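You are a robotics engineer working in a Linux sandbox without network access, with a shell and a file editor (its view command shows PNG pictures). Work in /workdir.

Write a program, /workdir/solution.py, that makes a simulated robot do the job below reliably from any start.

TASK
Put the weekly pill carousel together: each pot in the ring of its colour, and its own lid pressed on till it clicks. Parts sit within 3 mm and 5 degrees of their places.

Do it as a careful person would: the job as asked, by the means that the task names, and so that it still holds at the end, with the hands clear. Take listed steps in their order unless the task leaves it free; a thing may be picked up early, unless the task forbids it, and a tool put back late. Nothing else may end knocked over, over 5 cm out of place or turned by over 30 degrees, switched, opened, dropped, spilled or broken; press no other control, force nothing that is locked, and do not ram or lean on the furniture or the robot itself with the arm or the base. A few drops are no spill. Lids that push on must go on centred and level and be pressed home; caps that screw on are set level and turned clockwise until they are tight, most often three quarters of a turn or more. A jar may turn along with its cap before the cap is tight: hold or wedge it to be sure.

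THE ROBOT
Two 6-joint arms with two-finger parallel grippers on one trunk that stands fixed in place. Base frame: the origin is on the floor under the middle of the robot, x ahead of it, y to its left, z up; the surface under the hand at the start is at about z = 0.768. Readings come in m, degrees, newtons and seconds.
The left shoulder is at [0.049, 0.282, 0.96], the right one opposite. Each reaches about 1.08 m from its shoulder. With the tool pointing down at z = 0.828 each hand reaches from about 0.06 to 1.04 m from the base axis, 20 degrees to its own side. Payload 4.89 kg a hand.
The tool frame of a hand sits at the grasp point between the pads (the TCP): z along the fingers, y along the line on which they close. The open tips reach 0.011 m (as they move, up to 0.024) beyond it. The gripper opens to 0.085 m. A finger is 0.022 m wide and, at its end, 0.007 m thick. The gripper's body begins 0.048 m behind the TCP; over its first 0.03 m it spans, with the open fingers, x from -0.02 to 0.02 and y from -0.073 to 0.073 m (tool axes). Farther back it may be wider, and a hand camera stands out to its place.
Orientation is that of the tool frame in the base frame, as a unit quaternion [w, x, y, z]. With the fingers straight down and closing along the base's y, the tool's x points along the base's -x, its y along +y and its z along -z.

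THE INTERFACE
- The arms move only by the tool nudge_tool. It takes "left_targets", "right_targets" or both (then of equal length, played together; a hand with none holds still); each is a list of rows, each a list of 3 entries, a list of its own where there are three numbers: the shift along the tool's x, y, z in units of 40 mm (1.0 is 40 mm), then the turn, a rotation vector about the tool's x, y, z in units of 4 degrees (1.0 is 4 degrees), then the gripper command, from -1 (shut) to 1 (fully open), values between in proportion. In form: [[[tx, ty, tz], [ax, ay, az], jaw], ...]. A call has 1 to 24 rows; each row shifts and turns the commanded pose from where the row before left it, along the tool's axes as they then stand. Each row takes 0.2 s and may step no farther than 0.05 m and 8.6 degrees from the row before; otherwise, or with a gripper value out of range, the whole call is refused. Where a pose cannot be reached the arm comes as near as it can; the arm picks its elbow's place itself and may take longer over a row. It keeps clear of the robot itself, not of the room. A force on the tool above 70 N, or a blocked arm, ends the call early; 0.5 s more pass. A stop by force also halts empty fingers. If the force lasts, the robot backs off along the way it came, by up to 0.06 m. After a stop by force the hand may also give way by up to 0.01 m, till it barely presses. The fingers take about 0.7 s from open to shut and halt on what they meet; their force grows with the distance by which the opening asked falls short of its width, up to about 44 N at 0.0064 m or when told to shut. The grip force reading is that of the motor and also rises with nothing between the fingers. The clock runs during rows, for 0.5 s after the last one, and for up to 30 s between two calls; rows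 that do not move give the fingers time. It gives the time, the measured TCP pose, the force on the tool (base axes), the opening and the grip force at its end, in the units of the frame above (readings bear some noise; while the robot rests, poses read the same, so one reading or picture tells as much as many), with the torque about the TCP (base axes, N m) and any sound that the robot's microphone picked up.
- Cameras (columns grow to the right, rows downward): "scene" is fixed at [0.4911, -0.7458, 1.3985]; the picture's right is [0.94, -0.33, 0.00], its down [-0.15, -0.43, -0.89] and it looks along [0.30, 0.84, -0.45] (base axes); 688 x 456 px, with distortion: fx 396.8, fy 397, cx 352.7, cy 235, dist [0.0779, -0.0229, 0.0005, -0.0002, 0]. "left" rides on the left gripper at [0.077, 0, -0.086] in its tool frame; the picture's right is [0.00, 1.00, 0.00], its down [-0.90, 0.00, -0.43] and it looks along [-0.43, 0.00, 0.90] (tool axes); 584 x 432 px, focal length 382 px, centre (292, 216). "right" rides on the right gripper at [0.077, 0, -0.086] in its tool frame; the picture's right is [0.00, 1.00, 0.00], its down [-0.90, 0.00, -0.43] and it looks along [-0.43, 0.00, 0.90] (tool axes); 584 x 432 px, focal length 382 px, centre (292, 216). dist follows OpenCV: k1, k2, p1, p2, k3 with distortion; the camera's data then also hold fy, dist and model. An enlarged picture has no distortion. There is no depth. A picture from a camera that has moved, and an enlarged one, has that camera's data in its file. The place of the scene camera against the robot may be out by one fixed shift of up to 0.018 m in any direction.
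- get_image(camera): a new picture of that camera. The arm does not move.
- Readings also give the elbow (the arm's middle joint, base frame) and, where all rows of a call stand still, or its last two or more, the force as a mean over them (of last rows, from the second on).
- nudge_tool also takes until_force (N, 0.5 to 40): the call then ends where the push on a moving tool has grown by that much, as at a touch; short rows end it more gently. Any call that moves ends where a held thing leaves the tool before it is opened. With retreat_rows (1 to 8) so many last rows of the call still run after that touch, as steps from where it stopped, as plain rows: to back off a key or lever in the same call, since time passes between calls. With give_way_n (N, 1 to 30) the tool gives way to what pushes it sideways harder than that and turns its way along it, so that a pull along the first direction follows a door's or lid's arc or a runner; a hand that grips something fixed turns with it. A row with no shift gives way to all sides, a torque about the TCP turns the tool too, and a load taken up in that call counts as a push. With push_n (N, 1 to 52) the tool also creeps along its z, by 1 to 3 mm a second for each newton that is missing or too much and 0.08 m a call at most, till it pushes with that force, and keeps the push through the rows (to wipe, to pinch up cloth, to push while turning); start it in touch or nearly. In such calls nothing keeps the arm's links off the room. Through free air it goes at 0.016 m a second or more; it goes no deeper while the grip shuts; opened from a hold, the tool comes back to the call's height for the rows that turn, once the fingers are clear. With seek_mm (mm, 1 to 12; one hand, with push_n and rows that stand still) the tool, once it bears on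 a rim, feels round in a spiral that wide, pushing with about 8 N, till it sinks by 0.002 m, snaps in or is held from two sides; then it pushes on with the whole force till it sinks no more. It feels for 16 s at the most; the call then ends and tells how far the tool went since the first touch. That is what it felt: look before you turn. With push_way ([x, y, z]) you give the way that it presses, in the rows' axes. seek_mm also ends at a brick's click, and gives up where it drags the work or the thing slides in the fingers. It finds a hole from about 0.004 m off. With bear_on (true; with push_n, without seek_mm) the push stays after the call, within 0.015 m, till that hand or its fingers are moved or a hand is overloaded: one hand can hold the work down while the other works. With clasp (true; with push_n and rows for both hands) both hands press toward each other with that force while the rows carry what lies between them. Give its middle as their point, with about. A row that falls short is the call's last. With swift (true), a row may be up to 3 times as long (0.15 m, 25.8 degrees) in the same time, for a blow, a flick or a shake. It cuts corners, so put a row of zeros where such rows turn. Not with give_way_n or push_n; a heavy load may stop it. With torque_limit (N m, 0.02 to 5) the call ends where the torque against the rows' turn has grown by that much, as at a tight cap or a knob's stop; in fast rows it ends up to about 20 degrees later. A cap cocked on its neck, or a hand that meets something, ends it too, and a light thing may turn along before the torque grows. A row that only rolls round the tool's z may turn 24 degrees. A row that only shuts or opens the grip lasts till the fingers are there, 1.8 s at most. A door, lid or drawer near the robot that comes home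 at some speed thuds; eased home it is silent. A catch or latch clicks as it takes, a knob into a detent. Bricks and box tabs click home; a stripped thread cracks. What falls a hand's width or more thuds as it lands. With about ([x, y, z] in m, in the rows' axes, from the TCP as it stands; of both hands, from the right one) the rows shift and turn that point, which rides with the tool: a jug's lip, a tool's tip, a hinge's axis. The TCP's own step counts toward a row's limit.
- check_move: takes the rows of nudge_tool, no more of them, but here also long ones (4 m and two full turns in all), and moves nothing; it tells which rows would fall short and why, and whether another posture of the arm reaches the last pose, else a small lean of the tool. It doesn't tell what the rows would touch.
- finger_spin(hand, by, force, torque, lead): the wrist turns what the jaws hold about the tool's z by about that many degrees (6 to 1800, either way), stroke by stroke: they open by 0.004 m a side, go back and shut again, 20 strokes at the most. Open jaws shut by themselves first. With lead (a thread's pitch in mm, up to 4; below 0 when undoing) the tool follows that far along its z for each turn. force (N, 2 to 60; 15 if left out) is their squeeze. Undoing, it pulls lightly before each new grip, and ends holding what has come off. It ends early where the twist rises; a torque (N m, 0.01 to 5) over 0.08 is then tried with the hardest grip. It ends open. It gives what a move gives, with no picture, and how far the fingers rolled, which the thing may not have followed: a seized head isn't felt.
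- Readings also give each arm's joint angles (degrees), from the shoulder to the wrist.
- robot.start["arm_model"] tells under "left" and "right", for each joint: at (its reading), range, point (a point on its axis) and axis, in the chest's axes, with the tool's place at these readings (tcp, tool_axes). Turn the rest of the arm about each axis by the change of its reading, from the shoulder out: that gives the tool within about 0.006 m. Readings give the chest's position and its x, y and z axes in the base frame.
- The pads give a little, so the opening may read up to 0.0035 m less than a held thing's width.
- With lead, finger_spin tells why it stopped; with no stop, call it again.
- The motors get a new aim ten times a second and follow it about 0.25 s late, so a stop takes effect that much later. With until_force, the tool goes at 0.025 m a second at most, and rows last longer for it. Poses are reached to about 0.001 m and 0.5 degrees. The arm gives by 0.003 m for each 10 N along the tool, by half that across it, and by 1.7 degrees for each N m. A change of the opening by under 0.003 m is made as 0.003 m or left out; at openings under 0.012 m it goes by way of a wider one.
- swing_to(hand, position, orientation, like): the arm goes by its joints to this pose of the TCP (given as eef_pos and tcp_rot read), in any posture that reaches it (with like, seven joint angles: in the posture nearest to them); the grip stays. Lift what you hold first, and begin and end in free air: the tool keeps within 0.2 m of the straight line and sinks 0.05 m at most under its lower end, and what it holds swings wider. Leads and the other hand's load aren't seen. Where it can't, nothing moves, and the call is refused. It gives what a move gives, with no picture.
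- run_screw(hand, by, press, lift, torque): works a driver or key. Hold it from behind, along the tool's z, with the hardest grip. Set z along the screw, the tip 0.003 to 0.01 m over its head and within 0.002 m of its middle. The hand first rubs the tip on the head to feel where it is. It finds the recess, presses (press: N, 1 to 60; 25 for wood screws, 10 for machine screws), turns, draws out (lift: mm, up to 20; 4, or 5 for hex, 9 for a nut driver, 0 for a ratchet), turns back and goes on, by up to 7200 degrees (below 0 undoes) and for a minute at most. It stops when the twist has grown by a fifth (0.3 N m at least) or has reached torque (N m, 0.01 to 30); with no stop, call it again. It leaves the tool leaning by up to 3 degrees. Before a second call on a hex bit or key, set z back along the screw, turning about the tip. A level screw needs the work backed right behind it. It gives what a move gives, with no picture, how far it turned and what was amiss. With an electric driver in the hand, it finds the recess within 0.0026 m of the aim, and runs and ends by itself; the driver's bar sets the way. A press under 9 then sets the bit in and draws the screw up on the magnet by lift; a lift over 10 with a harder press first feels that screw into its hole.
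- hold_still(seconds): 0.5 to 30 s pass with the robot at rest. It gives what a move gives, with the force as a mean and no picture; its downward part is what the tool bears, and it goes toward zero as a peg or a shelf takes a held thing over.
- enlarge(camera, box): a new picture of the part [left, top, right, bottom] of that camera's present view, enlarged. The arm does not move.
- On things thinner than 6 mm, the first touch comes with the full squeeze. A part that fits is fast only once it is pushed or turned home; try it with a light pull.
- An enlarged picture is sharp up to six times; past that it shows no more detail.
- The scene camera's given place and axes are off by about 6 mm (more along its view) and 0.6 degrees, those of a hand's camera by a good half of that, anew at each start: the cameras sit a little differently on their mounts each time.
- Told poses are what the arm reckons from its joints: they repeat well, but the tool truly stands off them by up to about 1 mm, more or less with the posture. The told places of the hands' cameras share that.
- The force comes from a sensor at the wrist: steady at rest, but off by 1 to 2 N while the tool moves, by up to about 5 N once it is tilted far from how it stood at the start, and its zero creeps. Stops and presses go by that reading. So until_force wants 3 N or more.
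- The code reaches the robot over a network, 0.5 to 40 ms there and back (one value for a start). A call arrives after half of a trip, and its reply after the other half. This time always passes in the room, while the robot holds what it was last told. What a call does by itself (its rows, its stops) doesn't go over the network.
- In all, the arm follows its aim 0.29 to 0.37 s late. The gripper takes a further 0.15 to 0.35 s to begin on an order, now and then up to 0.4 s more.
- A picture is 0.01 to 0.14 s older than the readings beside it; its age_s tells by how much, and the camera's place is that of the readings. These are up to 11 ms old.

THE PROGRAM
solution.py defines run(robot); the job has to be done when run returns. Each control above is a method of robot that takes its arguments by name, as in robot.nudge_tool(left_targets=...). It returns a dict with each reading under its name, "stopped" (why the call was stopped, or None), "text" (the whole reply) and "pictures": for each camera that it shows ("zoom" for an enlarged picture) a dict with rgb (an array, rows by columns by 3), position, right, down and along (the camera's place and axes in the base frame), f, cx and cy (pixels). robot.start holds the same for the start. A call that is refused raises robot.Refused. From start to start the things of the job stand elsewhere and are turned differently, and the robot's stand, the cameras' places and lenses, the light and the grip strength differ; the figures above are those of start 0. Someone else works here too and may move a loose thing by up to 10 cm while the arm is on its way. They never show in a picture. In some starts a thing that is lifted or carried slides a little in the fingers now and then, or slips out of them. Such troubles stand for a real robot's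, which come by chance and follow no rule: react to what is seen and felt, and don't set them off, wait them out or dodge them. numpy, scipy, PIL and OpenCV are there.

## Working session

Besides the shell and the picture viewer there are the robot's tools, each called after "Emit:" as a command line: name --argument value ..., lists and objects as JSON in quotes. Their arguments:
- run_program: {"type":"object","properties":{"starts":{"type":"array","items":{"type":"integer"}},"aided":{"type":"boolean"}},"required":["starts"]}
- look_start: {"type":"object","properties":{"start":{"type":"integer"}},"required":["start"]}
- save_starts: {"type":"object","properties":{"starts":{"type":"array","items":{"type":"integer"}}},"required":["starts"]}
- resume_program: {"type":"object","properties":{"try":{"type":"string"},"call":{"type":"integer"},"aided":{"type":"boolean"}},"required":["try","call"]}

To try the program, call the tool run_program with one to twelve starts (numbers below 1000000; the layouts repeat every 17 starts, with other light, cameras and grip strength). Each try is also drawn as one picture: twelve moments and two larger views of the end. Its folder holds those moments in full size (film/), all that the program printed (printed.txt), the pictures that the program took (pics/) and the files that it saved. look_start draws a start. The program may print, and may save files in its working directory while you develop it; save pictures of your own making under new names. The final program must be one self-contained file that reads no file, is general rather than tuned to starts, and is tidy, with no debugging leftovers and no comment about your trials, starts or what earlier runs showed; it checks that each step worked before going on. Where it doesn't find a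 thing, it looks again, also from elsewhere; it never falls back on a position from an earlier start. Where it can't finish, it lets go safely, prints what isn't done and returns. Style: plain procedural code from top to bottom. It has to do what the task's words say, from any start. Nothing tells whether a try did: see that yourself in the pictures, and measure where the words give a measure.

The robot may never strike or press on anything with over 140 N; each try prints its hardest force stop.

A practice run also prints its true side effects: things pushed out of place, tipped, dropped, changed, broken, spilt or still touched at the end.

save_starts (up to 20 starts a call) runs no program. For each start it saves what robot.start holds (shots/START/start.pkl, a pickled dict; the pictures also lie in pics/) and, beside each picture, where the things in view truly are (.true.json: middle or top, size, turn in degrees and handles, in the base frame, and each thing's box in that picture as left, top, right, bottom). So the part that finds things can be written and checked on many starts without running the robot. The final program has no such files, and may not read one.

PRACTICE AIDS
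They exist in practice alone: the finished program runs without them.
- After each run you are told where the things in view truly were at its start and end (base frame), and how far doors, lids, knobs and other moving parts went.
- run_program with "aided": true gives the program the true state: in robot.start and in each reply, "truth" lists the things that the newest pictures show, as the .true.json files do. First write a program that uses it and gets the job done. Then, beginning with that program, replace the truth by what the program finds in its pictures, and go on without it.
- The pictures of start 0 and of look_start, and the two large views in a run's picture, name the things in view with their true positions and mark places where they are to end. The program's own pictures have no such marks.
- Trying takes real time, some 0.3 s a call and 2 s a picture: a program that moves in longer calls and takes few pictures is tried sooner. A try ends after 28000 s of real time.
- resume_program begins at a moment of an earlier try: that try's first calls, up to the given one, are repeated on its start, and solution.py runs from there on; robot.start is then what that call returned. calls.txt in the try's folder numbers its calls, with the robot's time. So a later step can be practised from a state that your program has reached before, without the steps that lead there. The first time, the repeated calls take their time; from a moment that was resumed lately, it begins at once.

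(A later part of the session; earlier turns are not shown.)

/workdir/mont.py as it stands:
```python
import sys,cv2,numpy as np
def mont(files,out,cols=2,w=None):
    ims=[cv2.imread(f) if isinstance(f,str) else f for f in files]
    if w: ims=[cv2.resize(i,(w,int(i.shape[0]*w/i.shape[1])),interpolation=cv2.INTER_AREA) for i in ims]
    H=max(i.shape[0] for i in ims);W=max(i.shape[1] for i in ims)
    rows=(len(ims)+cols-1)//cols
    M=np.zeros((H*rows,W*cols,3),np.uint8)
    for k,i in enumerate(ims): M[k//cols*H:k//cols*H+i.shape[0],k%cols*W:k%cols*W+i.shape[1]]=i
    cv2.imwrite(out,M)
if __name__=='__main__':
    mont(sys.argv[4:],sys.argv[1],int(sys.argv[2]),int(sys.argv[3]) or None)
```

Emit:
run_program --starts '[9,1,5,12,13,16]' --aided true

```text
start 9: the program ran to its end; ended at 98 s after 94 calls; force stops 0; side effects: none; picture: runs/003_start9/film.png
truly, at the start (base frame, m): pill carousel base middle [0.769, 0.034, 0.789], turned -87.0 degrees; red pill pot middle [0.687, 0.24, 0.797], turned -87.0 degrees; orange pill pot middle [0.785, 0.188, 0.797], turned -167.0 degrees; yellow pill pot middle [0.822, 0.32, 0.797], turned -41.0 degrees; green pill pot middle [0.605, 0.176, 0.791], turned 39.0 degrees; blue pill pot middle [0.827, 0.248, 0.797], turned -87.0 degrees; purple pill pot middle [0.719, 0.183, 0.797], turned -84.0 degrees; pink pill pot middle [0.757, 0.244, 0.797], turned -87.0 degrees; red pot lid middle [0.88, -0.238, 0.784], turned -149.0 degrees; orange pot lid middle [0.707, -0.11, 0.784], turned -87.0 degrees; yellow pot lid middle [0.874, -0.168, 0.784], turned 100.0 degrees; green pot lid middle [0.757, -0.234, 0.784], turned -85.0 degrees; blue pot lid middle [0.632, -0.2, 0.778], turned -106.0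 degrees; purple pot lid middle [0.689, -0.273, 0.784], turned 118.0 degrees; pink pot lid middle [0.777, -0.106, 0.784], turned -87.0 degrees; tablet middle [0.68, -0.397, 0.78], turned 3.0 degrees
truly, at the end (base frame, m): pill carousel base middle [0.799, 0.033, 0.789], turned -87.0 degrees; red pill pot middle [0.687, 0.24, 0.797], turned -87.0 degrees; orange pill pot middle [0.785, 0.188, 0.797], turned -167.0 degrees; yellow pill pot middle [0.822, 0.32, 0.797], turned -41.0 degrees; green pill pot middle [0.605, 0.176, 0.791], turned 39.0 degrees; blue pill pot middle [0.827, 0.248, 0.797], turned -87.0 degrees; purple pill pot middle [0.719, 0.183, 0.797], turned -84.0 degrees; pink pill pot middle [0.757, 0.244, 0.797], turned -87.0 degrees; red pot lid middle [0.88, -0.238, 0.784], turned -149.0 degrees; orange pot lid middle [0.707, -0.11, 0.784], turned -87.0 degrees; yellow pot lid middle [0.874, -0.168, 0.784], turned 100.0 degrees; green pot lid middle [0.757, -0.234, 0.784], turned -85.0 degrees; blue pot lid middle [0.632, -0.2, 0.778], turned -106.0 degrees; purple pot lid middle [0.689, -0.273, 0.784], turned 118.0 degrees; pink pot lid middle [0.777, -0.106, 0.784], turned -87.0 degrees; tablet middle [0.68, -0.397, 0.78], turned 3.0 degrees
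truly, parts that move: ultraviolet sanitiser start button slides from 0 (shut) to 3 (open) mm: -0 at the start, -0 to -0 on the way, -0 at the end; sunday lid turns from 0 (shut) to 115 (open) degrees: -0 at the start, -0 to -0 on the way, -0 at the end; battery charger lid turns from 0 (shut) to 105 (open) degrees: -0 at the start, -0 to -0 on the way, -0 at the end; hearing aid dryer start button slides from 0 (shut) to 3 (open) mm: -0 at the start, -0 to -0 on the way, -0 at the end
left 0.728 54.0 [-0.2 -0.1 -0.8] [-0.4 -0.2 -0.9] [-0.11  0.23  0.  ]
left 0.718 57.0 [0.6 0.4 0.3] [0.6 0.3 0.4] [-0.16  0.04  0.1 ]
left 0.729 53.4 [-0.1 -0.6  0.3] [-0.1 -0.5  0.4] [ 0.17  0.3  -0.26]
left 0.538 98.1 [-1.1  0.1 -0.2] [-1.  -0.  -0.1] [-0.02 -0.19 -0.1 ]
left 0.731 53.2 [ 0.2 -0.1 -0.4] [ 0.7  0.4 -0.1] [-0.34  0.    0.23]
right 0.762 42.5 [0.3 0.9 0.8] [0.6 1.3 0.5] [ 0.23 -0.34  0.  ]
right 0.763 41.6 [ 0.1 -0.3  0.5] [ 0.  -0.3  0.6] [-0.21  0.14 -0.25]
right 0.751 46.4 [-0.1 -0.3 -0.2] [-0.1 -0.3 -0.1] [0.21 0.14 0.51]
right 0.573 91.1 [-0.3  0.1  0.2] [-0.2  0.1  0.4] [ 0.11  0.1  -0.2 ]
right 0.765 41.3 [ 0.3  0.3 -0.4] [ 0.3 -0.1  0.1] [0. 0. 0.]
time_s: 84.1 | eef_pos: [0.55, -0.2501, 1.0004] | tcp_rot: [0.01, -0.052, 0.972, -0.227] | force: [0.7, -0.6, 1.5] | mean force: [0.56, -0.72, 1.28] | ft_torque: [0.18, 0.09, -0.04] | grip_width: 0.0504 | finger_force: 0.0
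time_s: 89.6 | eef_pos: [0.5501, -0.2498, 0.9995] | tcp_rot: [0.156, 0.721, -0.654, 0.168] | force: [0.4, -0.8, 0.9] | mean force: [0.42, -0.64, 1.18] | ft_torque: [0.16, 0.07, -0.02] | grip_width: 0.0504 | finger_force: 0.0
time_s: 93.6 | eef_pos: [0.5496, -0.2498, 1.0003] | tcp_rot: [0.15, 0.724, -0.652, 0.169] | force: [0.7, -0.6, 1.2] | mean force: [0.53, -0.65, 1.1] | ft_torque: [0.15, 0.1, -0.04] | grip_width: 0.0 | finger_force: 20.1
time_s: 97.6 | eef_pos: [0.5505, -0.2504, 0.9997] | tcp_rot: [0.155, 0.721, -0.654, 0.17] | force: [0.6, -0.3, 1.3] | mean force: [0.42, -0.58, 1.23] | ft_torque: [0.14, 0.08, -0.03] | grip_width: 0.0847 | finger_force: 0.0

start 1: the program ran to its end; ended at 84 s after 78 calls; force stops 0; side effects: none; picture: runs/003_start1/film.png
truly, at the start (base frame, m): pill carousel base middle [0.887, 0.079, 0.78], turned -9.0 degrees; red pill pot middle [0.775, 0.281, 0.788], turned -87.0 degrees; orange pill pot middle [0.919, 0.219, 0.788], turned -87.0 degrees; yellow pill pot middle [0.867, 0.414, 0.786], turned -76.0 degrees; green pill pot middle [0.724, 0.211, 0.785], turned 9.0 degrees; blue pill pot middle [0.953, 0.291, 0.788], turned 113.0 degrees; purple pill pot middle [0.849, 0.215, 0.788], turned -87.0 degrees; pink pill pot middle [0.845, 0.285, 0.788], turned -87.0 degrees; red pot lid middle [0.983, -0.231, 0.774], turned -128.0 degrees; orange pot lid middle [0.852, -0.062, 0.775], turned -170.0 degrees; yellow pot lid middle [0.87, -0.134, 0.775], turned -87.0 degrees; green pot lid middle [0.935, -0.06, 0.775], turned -87.0 degrees; blue pot lid middle [0.719, -0.118, 0.769], turned 47.0 degrees; purple pot lid middle [0.827, -0.222, 0.775], turned -82.0 degrees; pink pot lid middle [0.942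, -0.161, 0.775], turned -104.0 degrees; tablet middle [0.769, -0.355, 0.77], turned 3.0 degrees
truly, at the end (base frame, m): pill carousel base middle [0.887, 0.079, 0.78], turned -9.0 degrees; red pill pot middle [0.775, 0.281, 0.788], turned -87.0 degrees; orange pill pot middle [0.919, 0.219, 0.788], turned -87.0 degrees; yellow pill pot middle [0.867, 0.414, 0.786], turned -76.0 degrees; green pill pot middle [0.724, 0.211, 0.785], turned 9.0 degrees; blue pill pot middle [0.953, 0.291, 0.788], turned 113.0 degrees; purple pill pot middle [0.849, 0.215, 0.788], turned -87.0 degrees; pink pill pot middle [0.845, 0.285, 0.788], turned -87.0 degrees; orange pot lid middle [0.852, -0.062, 0.775], turned -170.0 degrees; blue pot lid middle [0.719, -0.118, 0.769], turned 47.0 degrees; orange towel middle [0.629, -0.637, 0.785], its own corners [[0.705, -0.638, 0.767], [0.62, -0.717, 0.766], [0.627, -0.758, 0.782], [0.553, -0.577, 0.767]], 27% lying open; tablet middle [0.774, -0.445, 0.77], turned 3.0 degrees; tablet middle [0.772, -0.4, 0.77], turned 3.0 degrees; tablet middle [0.769, -0.355, 0.77], turned 3.0 degrees; denture tablet middle [0.712, 0.625, 0.77], turned 3.0 degrees; tablet counting tray middle [0.792, -0.399, 0.769], turned -87.0 degrees
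truly, parts that move: ultraviolet sanitiser start button slides from 0 (shut) to 3 (open) mm: -0 at the start, -0 to -0 on the way, -0 at the end; battery charger lid turns from 0 (shut) to 105 (open) degrees: -0 at the start, -0 to -0 on the way, -0 at the end; sunday lid turns from 0 (shut) to 115 (open) degrees: -0 at the start, -0 to -0 on the way, -0 at the end; hearing aid dryer start button slides from 0 (shut) to 3 (open) mm: -0 at the start, -0 to -0 on the way, -0 at the end; top hearing drawer slides from 0 (shut) to 380 (open) mm: 0 at the start, 0 to 0 on the way, 0 at the end
left 0.799 22.8 [ 0.3 -1.7  1. ] [ 0.6 -1.4  0.3] [0.19 0.24 0.  ]
left 0.791 29.9 [-0.6 -0.   0.1] [-0.6 -0.2  0.3] [-0.35 -0.12 -0.26]
left 0.799 23.7 [ 0.2 -0.4  0.1] [ 0.3 -0.2  0.2] [ 0.13 -0.17  0.1 ]
left 0.624 80.5 [-0.5  0.8 -0.3] [-0.3  0.7 -0.3] [0.14 0.31 0.  ]
left 0.794 27.4 [-0.2 -0.8  0.3] [-0.2 -0.7  0.6] [ 0.15 -0.2   0.01]
right 0.79 29.4 [-0.5  0.8  0.1] [-0.2  0.7  0.2] [0.35 0.03 0.04]
right 0.798 24.3 [ 0.3 -0.1 -0.1] [0.3 0.  0.1] [-0.15  0.15  0.1 ]
right 0.798 24.6 [-0.1  0.3  0.5] [-0.2  0.4  0.3] [-0.17  0.04 -0.1 ]
right 0.695 63.8 [-0.2 -0.4 -0.5] [-0.2 -0.2 -0.3] [ 0.34 -0.21  0.04]
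right 0.798 24.5 [-0.4 -0.1  0.1] [-0.3 -0.2 -0.2] [-0.46  0.13  0.07]

start 5: the program ran to its end; ended at 83 s after 78 calls; force stops 0; side effects: none; picture: runs/003_start5/film.png
truly, at the start (base frame, m): pill carousel base middle [0.737, -0.097, 0.782], turned -87.0 degrees; red pill pot middle [0.657, 0.11, 0.79], turned -87.0 degrees; orange pill pot middle [0.795, 0.057, 0.79], turned -142.0 degrees; yellow pill pot middle [0.752, 0.218, 0.79], turned 174.0 degrees; green pill pot middle [0.61, 0.043, 0.788], turned -92.0 degrees; blue pill pot middle [0.848, 0.188, 0.788], turned 128.0 degrees; purple pill pot middle [0.73, 0.043, 0.79], turned -87.0 degrees; pink pill pot middle [0.727, 0.113, 0.79], turned -87.0 degrees; red pot lid middle [0.711, -0.437, 0.776], turned 135.0 degrees; orange pot lid middle [0.598, -0.376, 0.772], turned -102.0 degrees; yellow pot lid middle [0.591, -0.304, 0.772], turned -100.0 degrees; green pot lid middle [0.849, -0.301, 0.778], turned 168.0 degrees; blue pot lid middle [0.706, -0.363, 0.778], turned 25.0 degrees; purple pot lid middle [0.823, -0.414, 0.778], turned 19.0 degrees; pink pot lid middle [0.671, -0.248, 0.778], turned -14.0 degrees; water jug middle [0.736, 0.347, 0.834], turned 23.0 degrees
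truly, at the end (base frame, m): pill carousel base middle [0.737, -0.097, 0.782], turned -87.0 degrees; red pill pot middle [0.657, 0.11, 0.79], turned -87.0 degrees; orange pill pot middle [0.795, 0.057, 0.79], turned -142.0 degrees; yellow pill pot middle [0.752, 0.218, 0.79], turned 174.0 degrees; green pill pot middle [0.61, 0.043, 0.788], turned -92.0 degrees; blue pill pot middle [0.848, 0.188, 0.788], turned 128.0 degrees; purple pill pot middle [0.73, 0.043, 0.79], turned -87.0 degrees; pink pill pot middle [0.727, 0.113, 0.79], turned -87.0 degrees; red pot lid middle [0.711, -0.437, 0.776], turned 135.0 degrees; orange pot lid middle [0.598, -0.376, 0.772], turned -102.0 degrees; yellow pot lid middle [0.591, -0.304, 0.772], turned -100.0 degrees; green pot lid middle [0.849, -0.301, 0.778], turned 168.0 degrees; blue pot lid middle [0.706, -0.363, 0.778], turned 25.0 degrees; purple pot lid middle [0.823, -0.414, 0.778], turned 19.0 degrees; pink pot lid middle [0.671, -0.248, 0.778], turned -14.0 degrees; folded glasses middle [0.444, 0.551, 0.787], turned -47.0 degrees
truly, parts that move: ultrasonic denture bath lid turns from 0 (shut) to 105 (open) degrees: -0 at the start, -0 to -0 on the way, -0 at the end; ultraviolet sanitiser start button slides from 0 (shut) to 3 (open) mm: -0 at the start, -0 to -0 on the way, -0 at the end; ultraviolet sanitiser lid turns from 0 (shut) to 105 (open) degrees: -0 at the start, -0 to -0 on the way, -0 at the end; hearing aid dryer start button slides from 0 (shut) to 3 (open) mm: -0 at the start, -0 to -0 on the way, -0 at the end; sunday lid turns from 0 (shut) to 115 (open) degrees: -0 at the start, -0 to -0 on the way, -0 at the end
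left 0.769 39.4 [ 0.4  0.8 -0.5] [ 0.4  0.6 -0.2] [ 0.23 -0.23  0.11]
left 0.758 44.1 [-0.3 -0.3  0.8] [-0.4 -0.2  0.9] [-0.35 -0.07 -0.16]
left 0.772 37.9 [-0.3 -0.5 -1. ] [ 0.2 -0.1 -1.3] [0.16 0.04 0.16]
left 0.581 89.4 [-0.3  0.2 -0.3] [-0.1  0.  -0.1] [-0.    0.12 -0.14]
left 0.772 37.8 [-0.6  0.   0.4] [ 0.4 -0.3  0.7] [ 0.23 -0.23  0.  ]
right 0.671 69.9 [0.1 0.1 0.1] [-0.1  0.1  0.1] [0.23 0.   0.  ]
right 0.67 69.5 [-0.2 -0.1 -0.6] [-0.2 -0.2 -0.4] [0.03 0.41 0.1 ]
right 0.661 72.2 [ 0.6 -0.3 -0.3] [ 0.5 -0.2 -0.3] [ 0.1  -0.06 -0.  ]
right 0.479 108.5 [-0.4  0.4  0.1] [-0.4  0.6 -0.1] [ 0.03 -0.17 -0.25]
right 0.673 68.9 [-0.3  0.7  0.4] [-0.2  0.4  0. ] [-0.11  0.11  0.34]

start 12: the program ran to its end; ended at 85 s after 78 calls; force stops 0; side effects: none; picture: runs/003_start12/film.png
truly, at the start (base frame, m): pill carousel base middle [0.855, -0.031, 0.784], turned -84.0 degrees; red pill pot middle [0.764, 0.171, 0.792], turned -84.0 degrees; orange pill pot middle [0.91, 0.116, 0.792], turned -84.0 degrees; yellow pill pot middle [0.87, 0.312, 0.79], turned -82.0 degrees; green pill pot middle [0.747, 0.11, 0.792], turned 162.0 degrees; blue pill pot middle [0.903, 0.185, 0.792], turned -84.0 degrees; purple pill pot middle [0.84, 0.109, 0.792], turned -84.0 degrees; pink pill pot middle [0.833, 0.178, 0.792], turned -84.0 degrees; red pot lid middle [0.846, -0.321, 0.779], turned -6.0 degrees; orange pot lid middle [0.799, -0.177, 0.779], turned -84.0 degrees; yellow pot lid middle [0.913, -0.275, 0.779], turned 23.0 degrees; green pot lid middle [0.967, -0.192, 0.779], turned 122.0 degrees; blue pot lid middle [0.993, -0.388, 0.773], turned -150.0 degrees; purple pot lid middle [0.79, -0.247, 0.779], turned 141.0 degrees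; pink pot lid middle [0.869, -0.17, 0.779], turned -84.0 degrees; tablet middle [0.785, -0.465, 0.774], turned 6.0 degrees
truly, at the end (base frame, m): pill carousel base middle [0.855, -0.031, 0.784], turned -84.0 degrees; red pill pot middle [0.764, 0.171, 0.792], turned -84.0 degrees; orange pill pot middle [0.91, 0.116, 0.792], turned -84.0 degrees; yellow pill pot middle [0.87, 0.312, 0.79], turned -82.0 degrees; green pill pot middle [0.747, 0.11, 0.792], turned 162.0 degrees; blue pill pot middle [0.903, 0.185, 0.792], turned -84.0 degrees; purple pill pot middle [0.84, 0.109, 0.792], turned -84.0 degrees; pink pill pot middle [0.833, 0.178, 0.792], turned -84.0 degrees; red pot lid middle [0.846, -0.321, 0.779], turned -6.0 degrees; orange pot lid middle [0.799, -0.177, 0.779], turned -84.0 degrees; yellow pot lid middle [0.913, -0.275, 0.779], turned 23.0 degrees; green pot lid middle [0.967, -0.192, 0.779], turned 122.0 degrees; blue pot lid middle [0.993, -0.388, 0.773], turned -150.0 degrees; purple pot lid middle [0.79, -0.247, 0.779], turned 141.0 degrees; pink pot lid middle [0.869, -0.17, 0.779], turned -84.0 degrees; water jug middle [0.829, 0.412, 0.835], turned 26.0 degrees
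truly, parts that move: ultraviolet sanitiser start button slides from 0 (shut) to 3 (open) mm: -0 at the start, -0 to -0 on the way, -0 at the end; sunday lid turns from 0 (shut) to 115 (open) degrees: -0 at the start, -0 to -0 on the way, -0 at the end; hearing aid dryer start button slides from 0 (shut) to 3 (open) mm: -0 at the start, -0 to -0 on the way, -0 at the end
left 0.792 28.5 [-0.  -0.3 -0.2] [-0.1 -0.3 -0.3] [-0.02  0.06 -0.  ]
left 0.797 25.8 [-0.  -0.4  0.5] [-0.  -0.6  0.4] [-0.07 -0.08  0.06]
left 0.795 27.2 [-0.   0.6 -0.3] [ 0.1  0.8 -0.5] [-0.13 -0.14 -0.06]
left 0.644 75.9 [-0.2 -0.1  0.9] [-0.3 -0.2  0.7] [ 0.1   0.15 -0.23]
left 0.79 28.8 [ 0.1  0.8 -0.4] [ 0.8 -0.  -0.4] [-0.19  0.2   0.1 ]
right 0.79 29.0 [ 0.4 -0.4 -0.8] [ 0.3 -0.4 -0.8] [-0.19  0.19  0.11]
right 0.791 29.2 [-0.5 -0.1 -0.1] [-0.5 -0.1  0.1] [-0.04 -0.1  -0.1 ]
right 0.794 26.8 [ 0.4 -0.  -0.2] [ 0.4 -0.  -0.1] [-0.1   0.06  0.1 ]
right 0.615 82.3 [-0.5  0.4  0.3] [-0.3  0.3  0.1] [-0.02  0.17 -0.1 ]
right 0.796 27.0 [-0.3  0.3  0.4] [-0.2 -0.2  0. ] [ 0.15 -0.38 -0.12]

start 13: the program ran to its end; ended at 83 s after 78 calls; force stops 0; side effects: none; picture: runs/003_start13/film.png
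truly, at the start (base frame, m): pill carousel base middle [0.727, 0.02, 0.79], turned -84.0 degrees; red pill pot middle [0.635, 0.221, 0.798], turned -84.0 degrees; orange pill pot middle [0.781, 0.166, 0.798], turned -84.0 degrees; yellow pill pot middle [0.745, 0.324, 0.798], turned 61.0 degrees; green pill pot middle [0.564, 0.11, 0.792], turned 109.0 degrees; blue pill pot middle [0.774, 0.236, 0.798], turned -84.0 degrees; purple pill pot middle [0.712, 0.159, 0.798], turned -84.0 degrees; pink pill pot middle [0.816, 0.342, 0.796], turned -70.0 degrees; red pot lid middle [0.854, -0.176, 0.786], turned -142.0 degrees; orange pot lid middle [0.721, -0.15, 0.786], turned -66.0 degrees; yellow pot lid middle [0.861, -0.25, 0.786], turned 139.0 degrees; green pot lid middle [0.812, -0.112, 0.786], turned -84.0 degrees; blue pot lid middle [0.675, -0.254, 0.786], turned -137.0 degrees; purple pot lid middle [0.763, -0.272, 0.786], turned -10.0 degrees; pink pot lid middle [0.595, -0.2, 0.78], turned 156.0 degrees; water jug middle [0.698, 0.462, 0.842], turned 26.0 degrees
truly, at the end (base frame, m): pill carousel base middle [0.727, 0.02, 0.79], turned -84.0 degrees; red pill pot middle [0.635, 0.221, 0.798], turned -84.0 degrees; orange pill pot middle [0.781, 0.166, 0.798], turned -84.0 degrees; yellow pill pot middle [0.745, 0.324, 0.798], turned 61.0 degrees; green pill pot middle [0.564, 0.11, 0.792], turned 109.0 degrees; blue pill pot middle [0.774, 0.236, 0.798], turned -84.0 degrees; purple pill pot middle [0.712, 0.159, 0.798], turned -84.0 degrees; pink pill pot middle [0.816, 0.342, 0.796], turned -70.0 degrees; red pot lid middle [0.854, -0.176, 0.786], turned -142.0 degrees; orange pot lid middle [0.721, -0.15, 0.786], turned -66.0 degrees; yellow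 pot lid middle [0.861, -0.25, 0.786], turned 139.0 degrees; green pot lid middle [0.812, -0.112, 0.786], turned -84.0 degrees; blue pot lid middle [0.675, -0.254, 0.786], turned -137.0 degrees; purple pot lid middle [0.763, -0.272, 0.786], turned -10.0 degrees; pink pot lid middle [0.595, -0.2, 0.78], turned 156.0 degrees; water jug middle [0.698, 0.462, 0.842], turned 26.0 degrees
truly, parts that move: ultraviolet sanitiser start button slides from 0 (shut) to 3 (open) mm: -0 at the start, -0 to -0 on the way, -0 at the end; hearing aid dryer start button slides from 0 (shut) to 3 (open) mm: -0 at the start, -0 to -0 on the way, -0 at the end; top tablet drawer slides from 0 (shut) to 380 (open) mm: 0 at the start, 0 to 0 on the way, 0 at the end; ultraviolet sanitiser lid turns from 0 (shut) to 105 (open) degrees: -0 at the start, -0 to -0 on the way, -0 at the end; sunday lid turns from 0 (shut) to 115 (open) degrees: -0 at the start, -0 to -0 on the way, -0 at the end; monday lid turns from 0 (shut) to 115 (open) degrees: -0 at the start, -0 to -0 on the way, -0 at the end; battery charger lid turns from 0 (shut) to 105 (open) degrees: -0 at the start, -0 to -0 on the way, -0 at the end
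left 0.699 62.1 [ 0.3 -0.1  1.4] [ 0.3 -0.1  1.4] [0. 0. 0.]
left 0.689 65.2 [-0.2 -0.2  0.7] [-0.3 -0.2  0.7] [0.  0.  0.1]
left 0.7 62.4 [-0.3 -0.2  0.3] [-0.3 -0.2  0.3] [-0.31 -0.08 -0.1 ]
left 0.509 103.1 [ 1.1 -0.2 -0.9] [ 1.1 -0.2 -0.9] [-0.07 -0.18  0.01]
left 0.701 61.8 [-0.9 -0.4 -0.4] [-0.9  0.2  0.1] [ 0.11  0.11 -0.11]
right 0.72 56.1 [-0.2  0.4  0.6] [-0.2  0.   0.2] [-0.11  0.23 -0.23]
right 0.721 55.9 [ 0.7  0.2 -0.3] [ 0.6  0.  -0.4] [ 0.1   0.06 -0.1 ]
right 0.709 59.7 [ 0.3 -0.  -0.5] [ 0.2  0.2 -0.5] [ 0.1  -0.06  0.1 ]
right 0.53 99.2 [0.2 0.  0.4] [0.2 0.  0.1] [-0.29 -0.27  0.14]
right 0.722 55.8 [-0.9 -0.2  0.1] [-0.6  0.1 -0.4] [0.11 0.23 0.11]

start 16: the program ran to its end; ended at 86 s after 78 calls; force stops 0; side effects: none; picture: runs/003_start16/film.png
truly, at the start (base frame, m): pill carousel base middle [0.887, -0.063, 0.785], turned -95.0 degrees; red pill pot middle [1.031, 0.213, 0.79], turned -162.0 degrees; orange pill pot middle [0.968, 0.07, 0.793], turned -95.0 degrees; yellow pill pot middle [0.945, 0.213, 0.793], turned -95.0 degrees; green pill pot middle [0.689, 0.133, 0.787], turned -47.0 degrees; blue pill pot middle [0.974, 0.14, 0.793], turned -95.0 degrees; purple pill pot middle [0.898, 0.076, 0.793], turned -95.0 degrees; pink pill pot middle [0.904, 0.146, 0.793], turned -95.0 degrees; red pot lid middle [0.961, -0.292, 0.78], turned -72.0 degrees; orange pot lid middle [0.715, -0.256, 0.774], turned -20.0 degrees; yellow pot lid middle [0.934, -0.391, 0.78], turned -9.0 degrees; green pot lid middle [0.827, -0.389, 0.78], turned -13.0 degrees; blue pot lid middle [0.87, -0.225, 0.78], turned -18.0 degrees; purple pot lid middle [0.759, -0.36, 0.78], turned 12.0 degrees; pink pot lid middle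 [0.944, -0.218, 0.78], turned 1.0 degrees; water jug middle [0.943, 0.376, 0.836], turned 15.0 degrees
truly, at the end (base frame, m): pill carousel base middle [0.887, -0.063, 0.785], turned -95.0 degrees; red pill pot middle [1.031, 0.213, 0.79], turned -162.0 degrees; orange pill pot middle [0.968, 0.07, 0.793], turned -95.0 degrees; yellow pill pot middle [0.945, 0.213, 0.793], turned -95.0 degrees; green pill pot middle [0.689, 0.133, 0.787], turned -47.0 degrees; blue pill pot middle [0.974, 0.14, 0.793], turned -95.0 degrees; purple pill pot middle [0.898, 0.076, 0.793], turned -95.0 degrees; pink pill pot middle [0.904, 0.146, 0.793], turned -95.0 degrees; red pot lid middle [0.961, -0.292, 0.78], turned -72.0 degrees; orange pot lid middle [0.715, -0.256, 0.774], turned -20.0 degrees; yellow pot lid middle [0.934, -0.391, 0.78], turned -9.0 degrees; green pot lid middle [0.827, -0.389, 0.78], turned -13.0 degrees; blue pot lid middle [0.87, -0.225, 0.78], turned -18.0 degrees; purple pot lid middle [0.759, -0.36, 0.78], turned 12.0 degrees; pink pot lid middle [0.944, -0.218, 0.78], turned 1.0 degrees; tablet middle [0.739, -0.478, 0.775], turned -5.0 degrees
truly, parts that move: ultraviolet sanitiser start button slides from 0 (shut) to 3 (open) mm: -0 at the start, -0 to -0 on the way, -0 at the end; hearing aid dryer start button slides from 0 (shut) to 3 (open) mm: -0 at the start, -0 to -0 on the way, -0 at the end; sunday lid turns from 0 (shut) to 115 (open) degrees: -0 at the start, -0 to -0 on the way, -0 at the end
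left 0.796 25.7 [0.2 0.7 0.8] [0.3 0.6 0.8] [-0.14  0.15 -0.02]
left 0.791 29.4 [-0.  -0.6 -0.5] [-0.2 -0.8 -0.7] [ 0.05 -0.13  0.  ]
left 0.79 29.2 [-0.   0.4  0.4] [-0.   0.3  0.4] [0.25 0.11 0.23]
left 0.688 65.6 [-0.2  0.2 -0.2] [ 0.2  0.1 -0.6] [-0.23 -0.13 -0.03]
left 0.79 29.7 [-0.6  0.5 -0.1] [-0.6  0.4  0.1] [-0.08  0.01 -0.13]
right 0.793 28.3 [0.2 0.3 0.3] [0.2 0.3 0.4] [ 0.25 -0.11  0.12]
right 0.794 26.2 [ 0.8 -0.1  0.5] [ 0.9 -0.1  0.2] [-0.09  0.17 -0.1 ]
right 0.798 26.0 [-0.5  0.1  0.5] [-0.6  0.3  0.6] [-0.05 -0.31 -0.  ]
right 0.631 79.0 [-0.2  0.1 -0.2] [-0.3  0.2 -0.3] [-0.03 -0.02  0.23]
right 0.79 29.2 [-0.2  0.4 -0.2] [ 0.1 -0.3  0.4] [0.14 0.35 0.01]
```

```bash
cd /workdir; cat > tmp/side.py <<'EOF'
import pickle,numpy as np,cv2,sys
sys.path.insert(0,'.')
from mont import mont
ims=[]
for k in range(4):
    c,(p,R)=pickle.load(open(f'runs/003_start9/side{k}.pkl','rb'))
    a=R[:,0] if k==0 else R[:,1]
    s=2.6
    u,v=np.meshgrid(np.arange(-90,130,1/s),np.arange(-170,40,1/s))
    P=p+u[...,None]*a/1000+v[...,None]*R[:,2]/1000-c['position']
    x=c['cx']+c['f']*(P@c['right'])/(P@c['along']);y=c['cy']+c['f']*(P@c['down'])/(P@c['along'])
    im=cv2.remap(c['rgb'][...,::-1].copy(),x.astype('f4'),y.astype('f4'),cv2.INTER_CUBIC)
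    im=(255*(im/255)**0.6).astype('u1')
    for t in range(-80,130,20): cv2.line(im,(int((t+90)*s),0),(int((t+90)*s),999),(0,255,255) if t else (0,0,255),1); cv2.putText(im,str(t),(int((t+90)*s),12),0,.4,(255,0,0))
    for t in range(-160,40,20): cv2.line(im,(0,int((t+170)*s)),(999,int((t+170)*s)),(0,255,255) if t else (0,0,255),1); cv2.putText(im,str(t),(0,int((t+170)*s)),0,.4,(255,0,0))
    ims.append(im)
mont(ims,'tmp/a.png',2)
EOF
python3 tmp/side.py
```

```text
(no output)
```

View /workdir/tmp/a.png

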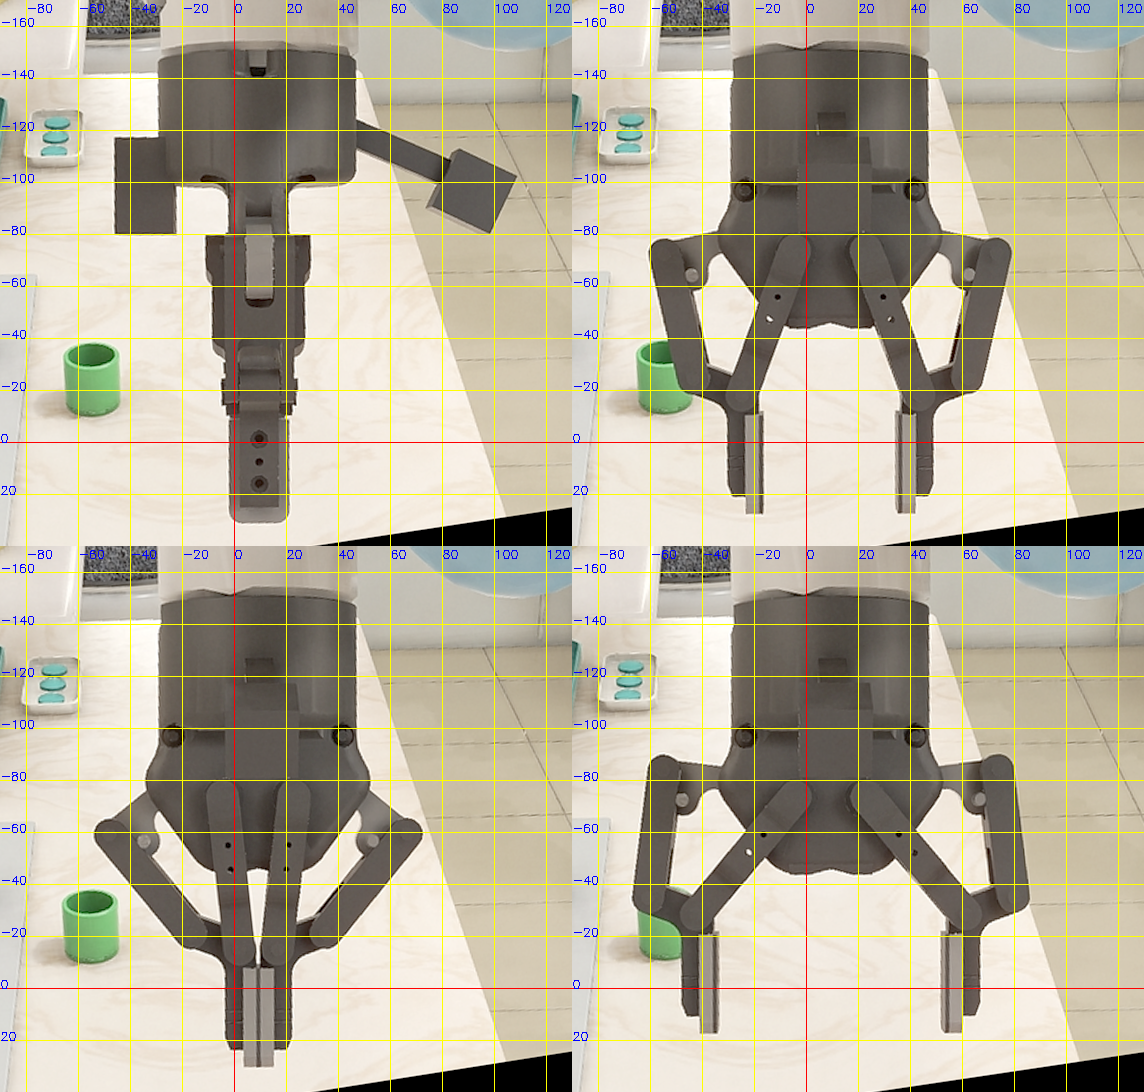

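```bash
cd /workdir; cat > tmp/col.py <<'EOF'
import pickle,numpy as np,cv2,sys,json
from collections import defaultdict
D=defaultdict(list)
def wb(rgb):
    f=cv2.GaussianBlur(rgb.astype('f4')/255,(0,0),0.8)
    v=f.max(2);s=1-f.min(2)/(v+1e-6)
    g=np.median(f[(s<0.35)&(v>0.3)&(v<0.97)],0)
    return f/g*g.mean(),g
for i in range(17):
    s=pickle.load(open(f'shots/{i}/start.pkl','rb'))
    for h in ('left','right'):
        c=s['pictures'][h];f,g=wb(c['rgb']);hsv=cv2.cvtColor(f,cv2.COLOR_RGB2HSV)
        D['bg'].append([g[2]/g[0],np.percentile(hsv[60:130,200:400,1],99),g.mean()])
        for t in json.load(open(f'shots/{i}/pics/000_{h}.true.json'))['things']:
            if 'pot' not in t['name']: continue
            l,tp,r,b=t['box']
            if l<0 or tp<0 or r>583 or b>431: continue
            w=(r-l)//6;hh=(b-tp)//6
            q=hsv[tp+hh:b-hh,l+w:r-w].reshape(-1,3)
            if np.mean(q[:,1]>0.2)<0.6 or np.median(q[:,2])<0.2: continue
            q=q[q[:,1]>0.2]
            H=(q[:,0]+15)%360-15
            D[t['name']].append([np.median(H),np.median(q[:,1]),np.median(q[:,2])/g.mean()])
np.set_printoptions(precision=2,suppress=True)
for k in sorted(D):
    a=np.array(D[k]);print(k.ljust(16),len(a),*[np.percentile(a[:,j],[0,15,50,85,100]) for j in range(3)])
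EOF
python3 tmp/col.py; cat > tmp/v.py <<'EOF'
import pickle,sys
sys.path.insert(0,'.')
from mont import mont
L=pickle.load(open('runs/003_start16/log.pkl','rb'))
M=pickle.load(open('runs/003_start5/log.pkl','rb'))
mont([v['pic']['rgb'][...,::-1] for v in [L[i] for i in (0,1,2,5,7,9)]+[M[i] for i in (16,17,20,25,30,31)]],'tmp/a.png',3,500)
EOF
python3 tmp/v.py
```

```text
Traceback (most recent call last):
  File "/workdir/tmp/col.py", line 16, in <module>
    l,tp,r,b=t['box']
             ~^^^^^^^
KeyError: 'box'
```

View /workdir/tmp/a.png

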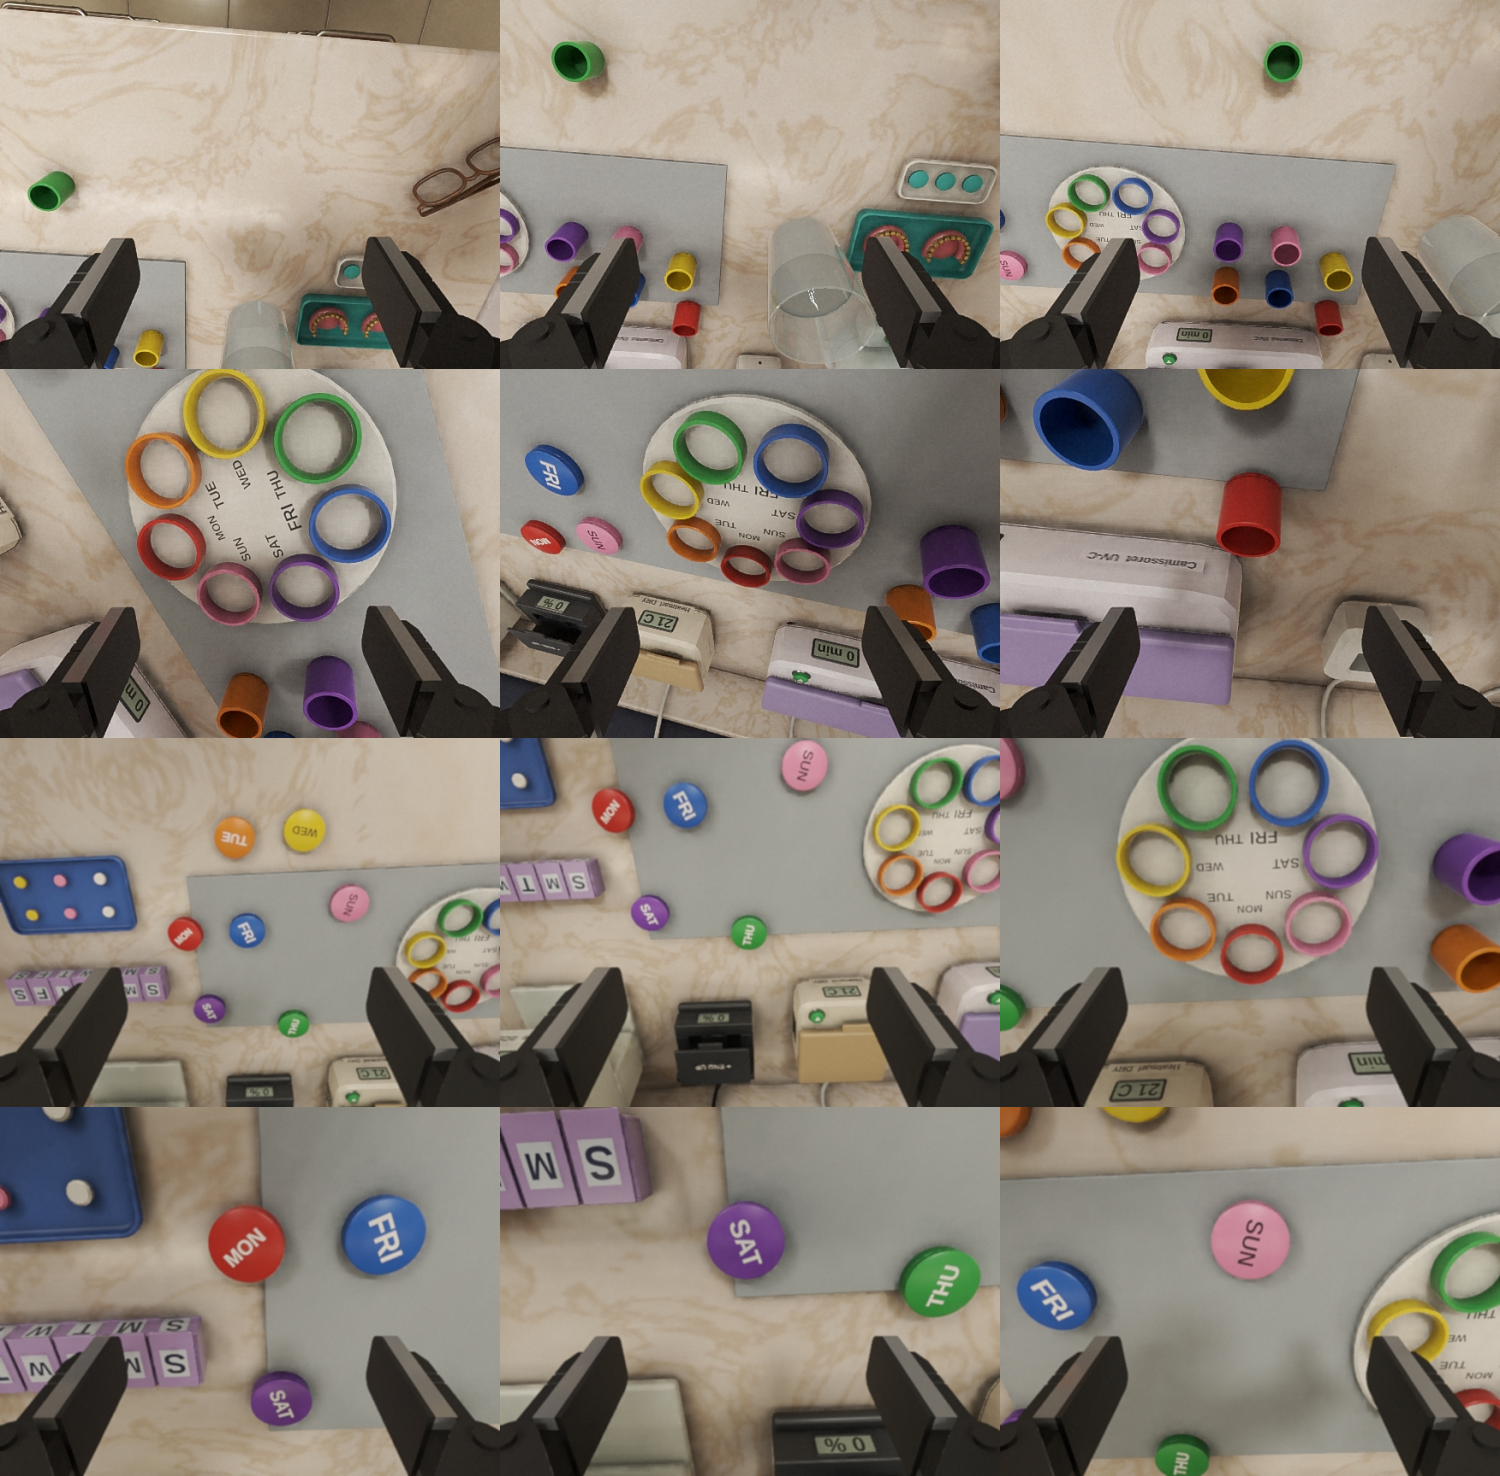

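```bash
cd /workdir; sed -i "s/if 'pot' not in t\['name'\]: continue/if 'pot' not in t['name'] or 'box' not in t: continue/" tmp/col.py; python3 tmp/col.py; cat > tmp/things.py <<'EOF'
import pickle,numpy as np,glob
np.set_printoptions(precision=3,suppress=True)
A={}
for f in ['runs/003_start13/log.pkl','runs/003_start5/log.pkl']:
    L=pickle.load(open(f,'rb'));T={t['name']:t for v in L for t in v['truth']}
    b=T['pill carousel base'];a=np.radians(b['yaw']+90);R=np.array([[np.cos(a),np.sin(a)],[-np.sin(a),np.cos(a)]])
    for n,t in T.items():
        if 'pot' in n or 'size' not in t or t['size'][0]<0.05 or n in A: continue
        A[n]=1
        print(n,R@(np.array(t['centre'][:2])-b['centre'][:2]),t['size'],t['yaw']-b['yaw']-90,round(t['foot_top_z'][1]-b['foot_top_z'][0],3))
EOF
python3 tmp/things.py
```

```text
bg               34 [0.79 0.81 0.84 0.88 1.02] [0.05 0.05 0.06 0.27 0.8 ] [0.61 0.65 0.7  0.76 0.84]
blue pill pot    16 [219.47 220.07 220.96 221.45 221.71] [0.69 0.71 0.72 0.74 0.75] [0.41 0.56 0.62 0.83 0.97]
blue pot lid     17 [214.86 217.06 219.59 221.24 221.99] [0.56 0.6  0.62 0.65 0.66] [0.84 0.99 1.04 1.08 1.11]
green pill pot   15 [124.42 126.64 128.88 130.61 132.69] [0.46 0.54 0.56 0.66 0.73] [0.32 0.43 0.5  0.59 0.62]
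green pot lid    20 [126.84 128.84 131.25 132.58 133.18] [0.47 0.5  0.52 0.53 0.54] [0.62 0.77 0.86 0.92 0.97]
orange pill pot  17 [23.87 25.19 25.69 26.31 28.16] [0.75 0.77 0.78 0.79 0.89] [0.52 0.69 0.72 0.82 0.91]
orange pot lid   21 [18.38 33.27 34.54 36.4  36.76] [0.43 0.64 0.68 0.69 0.7 ] [0.42 1.04 1.08 1.14 1.19]
pink pill pot    15 [329.29 329.9  333.23 336.59 338.45] [0.34 0.4  0.41 0.45 0.46] [0.44 0.62 0.7  0.81 0.93]
pink pot lid     20 [312.44 314.81 317.4  326.76 330.52] [0.23 0.24 0.26 0.29 0.34] [0.49 1.01 1.05 1.1  1.18]
purple pill pot  17 [265.32 265.83 267.58 269.48 270.63] [0.54 0.56 0.57 0.59 0.65] [0.46 0.48 0.58 0.65 0.73]
purple pot lid   17 [265.67 266.5  268.64 270.92 275.1 ] [0.45 0.49 0.51 0.53 0.53] [0.72 0.88 0.97 1.   1.05]
red pill pot     16 [2.06 2.35 2.68 3.06 3.76] [0.66 0.72 0.75 0.82 0.85] [0.46 0.5  0.54 0.65 0.73]
red pot lid      20 [1.05 1.79 2.34 3.7  4.29] [0.6  0.62 0.64 0.67 0.7 ] [0.52 0.88 0.95 0.99 1.08]
yellow pill pot  16 [47.56 47.95 48.55 50.71 51.93] [0.78 0.79 0.81 0.82 0.84] [0.52 0.64 0.71 0.84 0.9 ]
yellow pot lid   20 [53.35 54.55 55.65 56.33 56.79] [0.61 0.69 0.71 0.74 0.76] [0.73 0.94 1.02 1.08 1.17]
pill carousel base [0. 0.] [0.168, 0.168, 0.02] -90.0 0.02
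water jug [0.017 0.443] [0.151, 0.104, 0.135] 20.0 0.13
carousel work board [0. 0.] [0.66, 0.22, 0.006] -90.0 0.0
ultraviolet sanitiser [0.226 0.16 ] [0.25, 0.135, 0.055] -90.0 0.049
toothbrush charger [0.245 0.401] [0.07, 0.08, 0.038] -90.0 0.032
battery charger [ 0.248 -0.259] [0.1, 0.08, 0.066] -90.0 0.06
hearing aid dryer [ 0.237 -0.099] [0.11, 0.12, 0.055] -90.0 0.049
```

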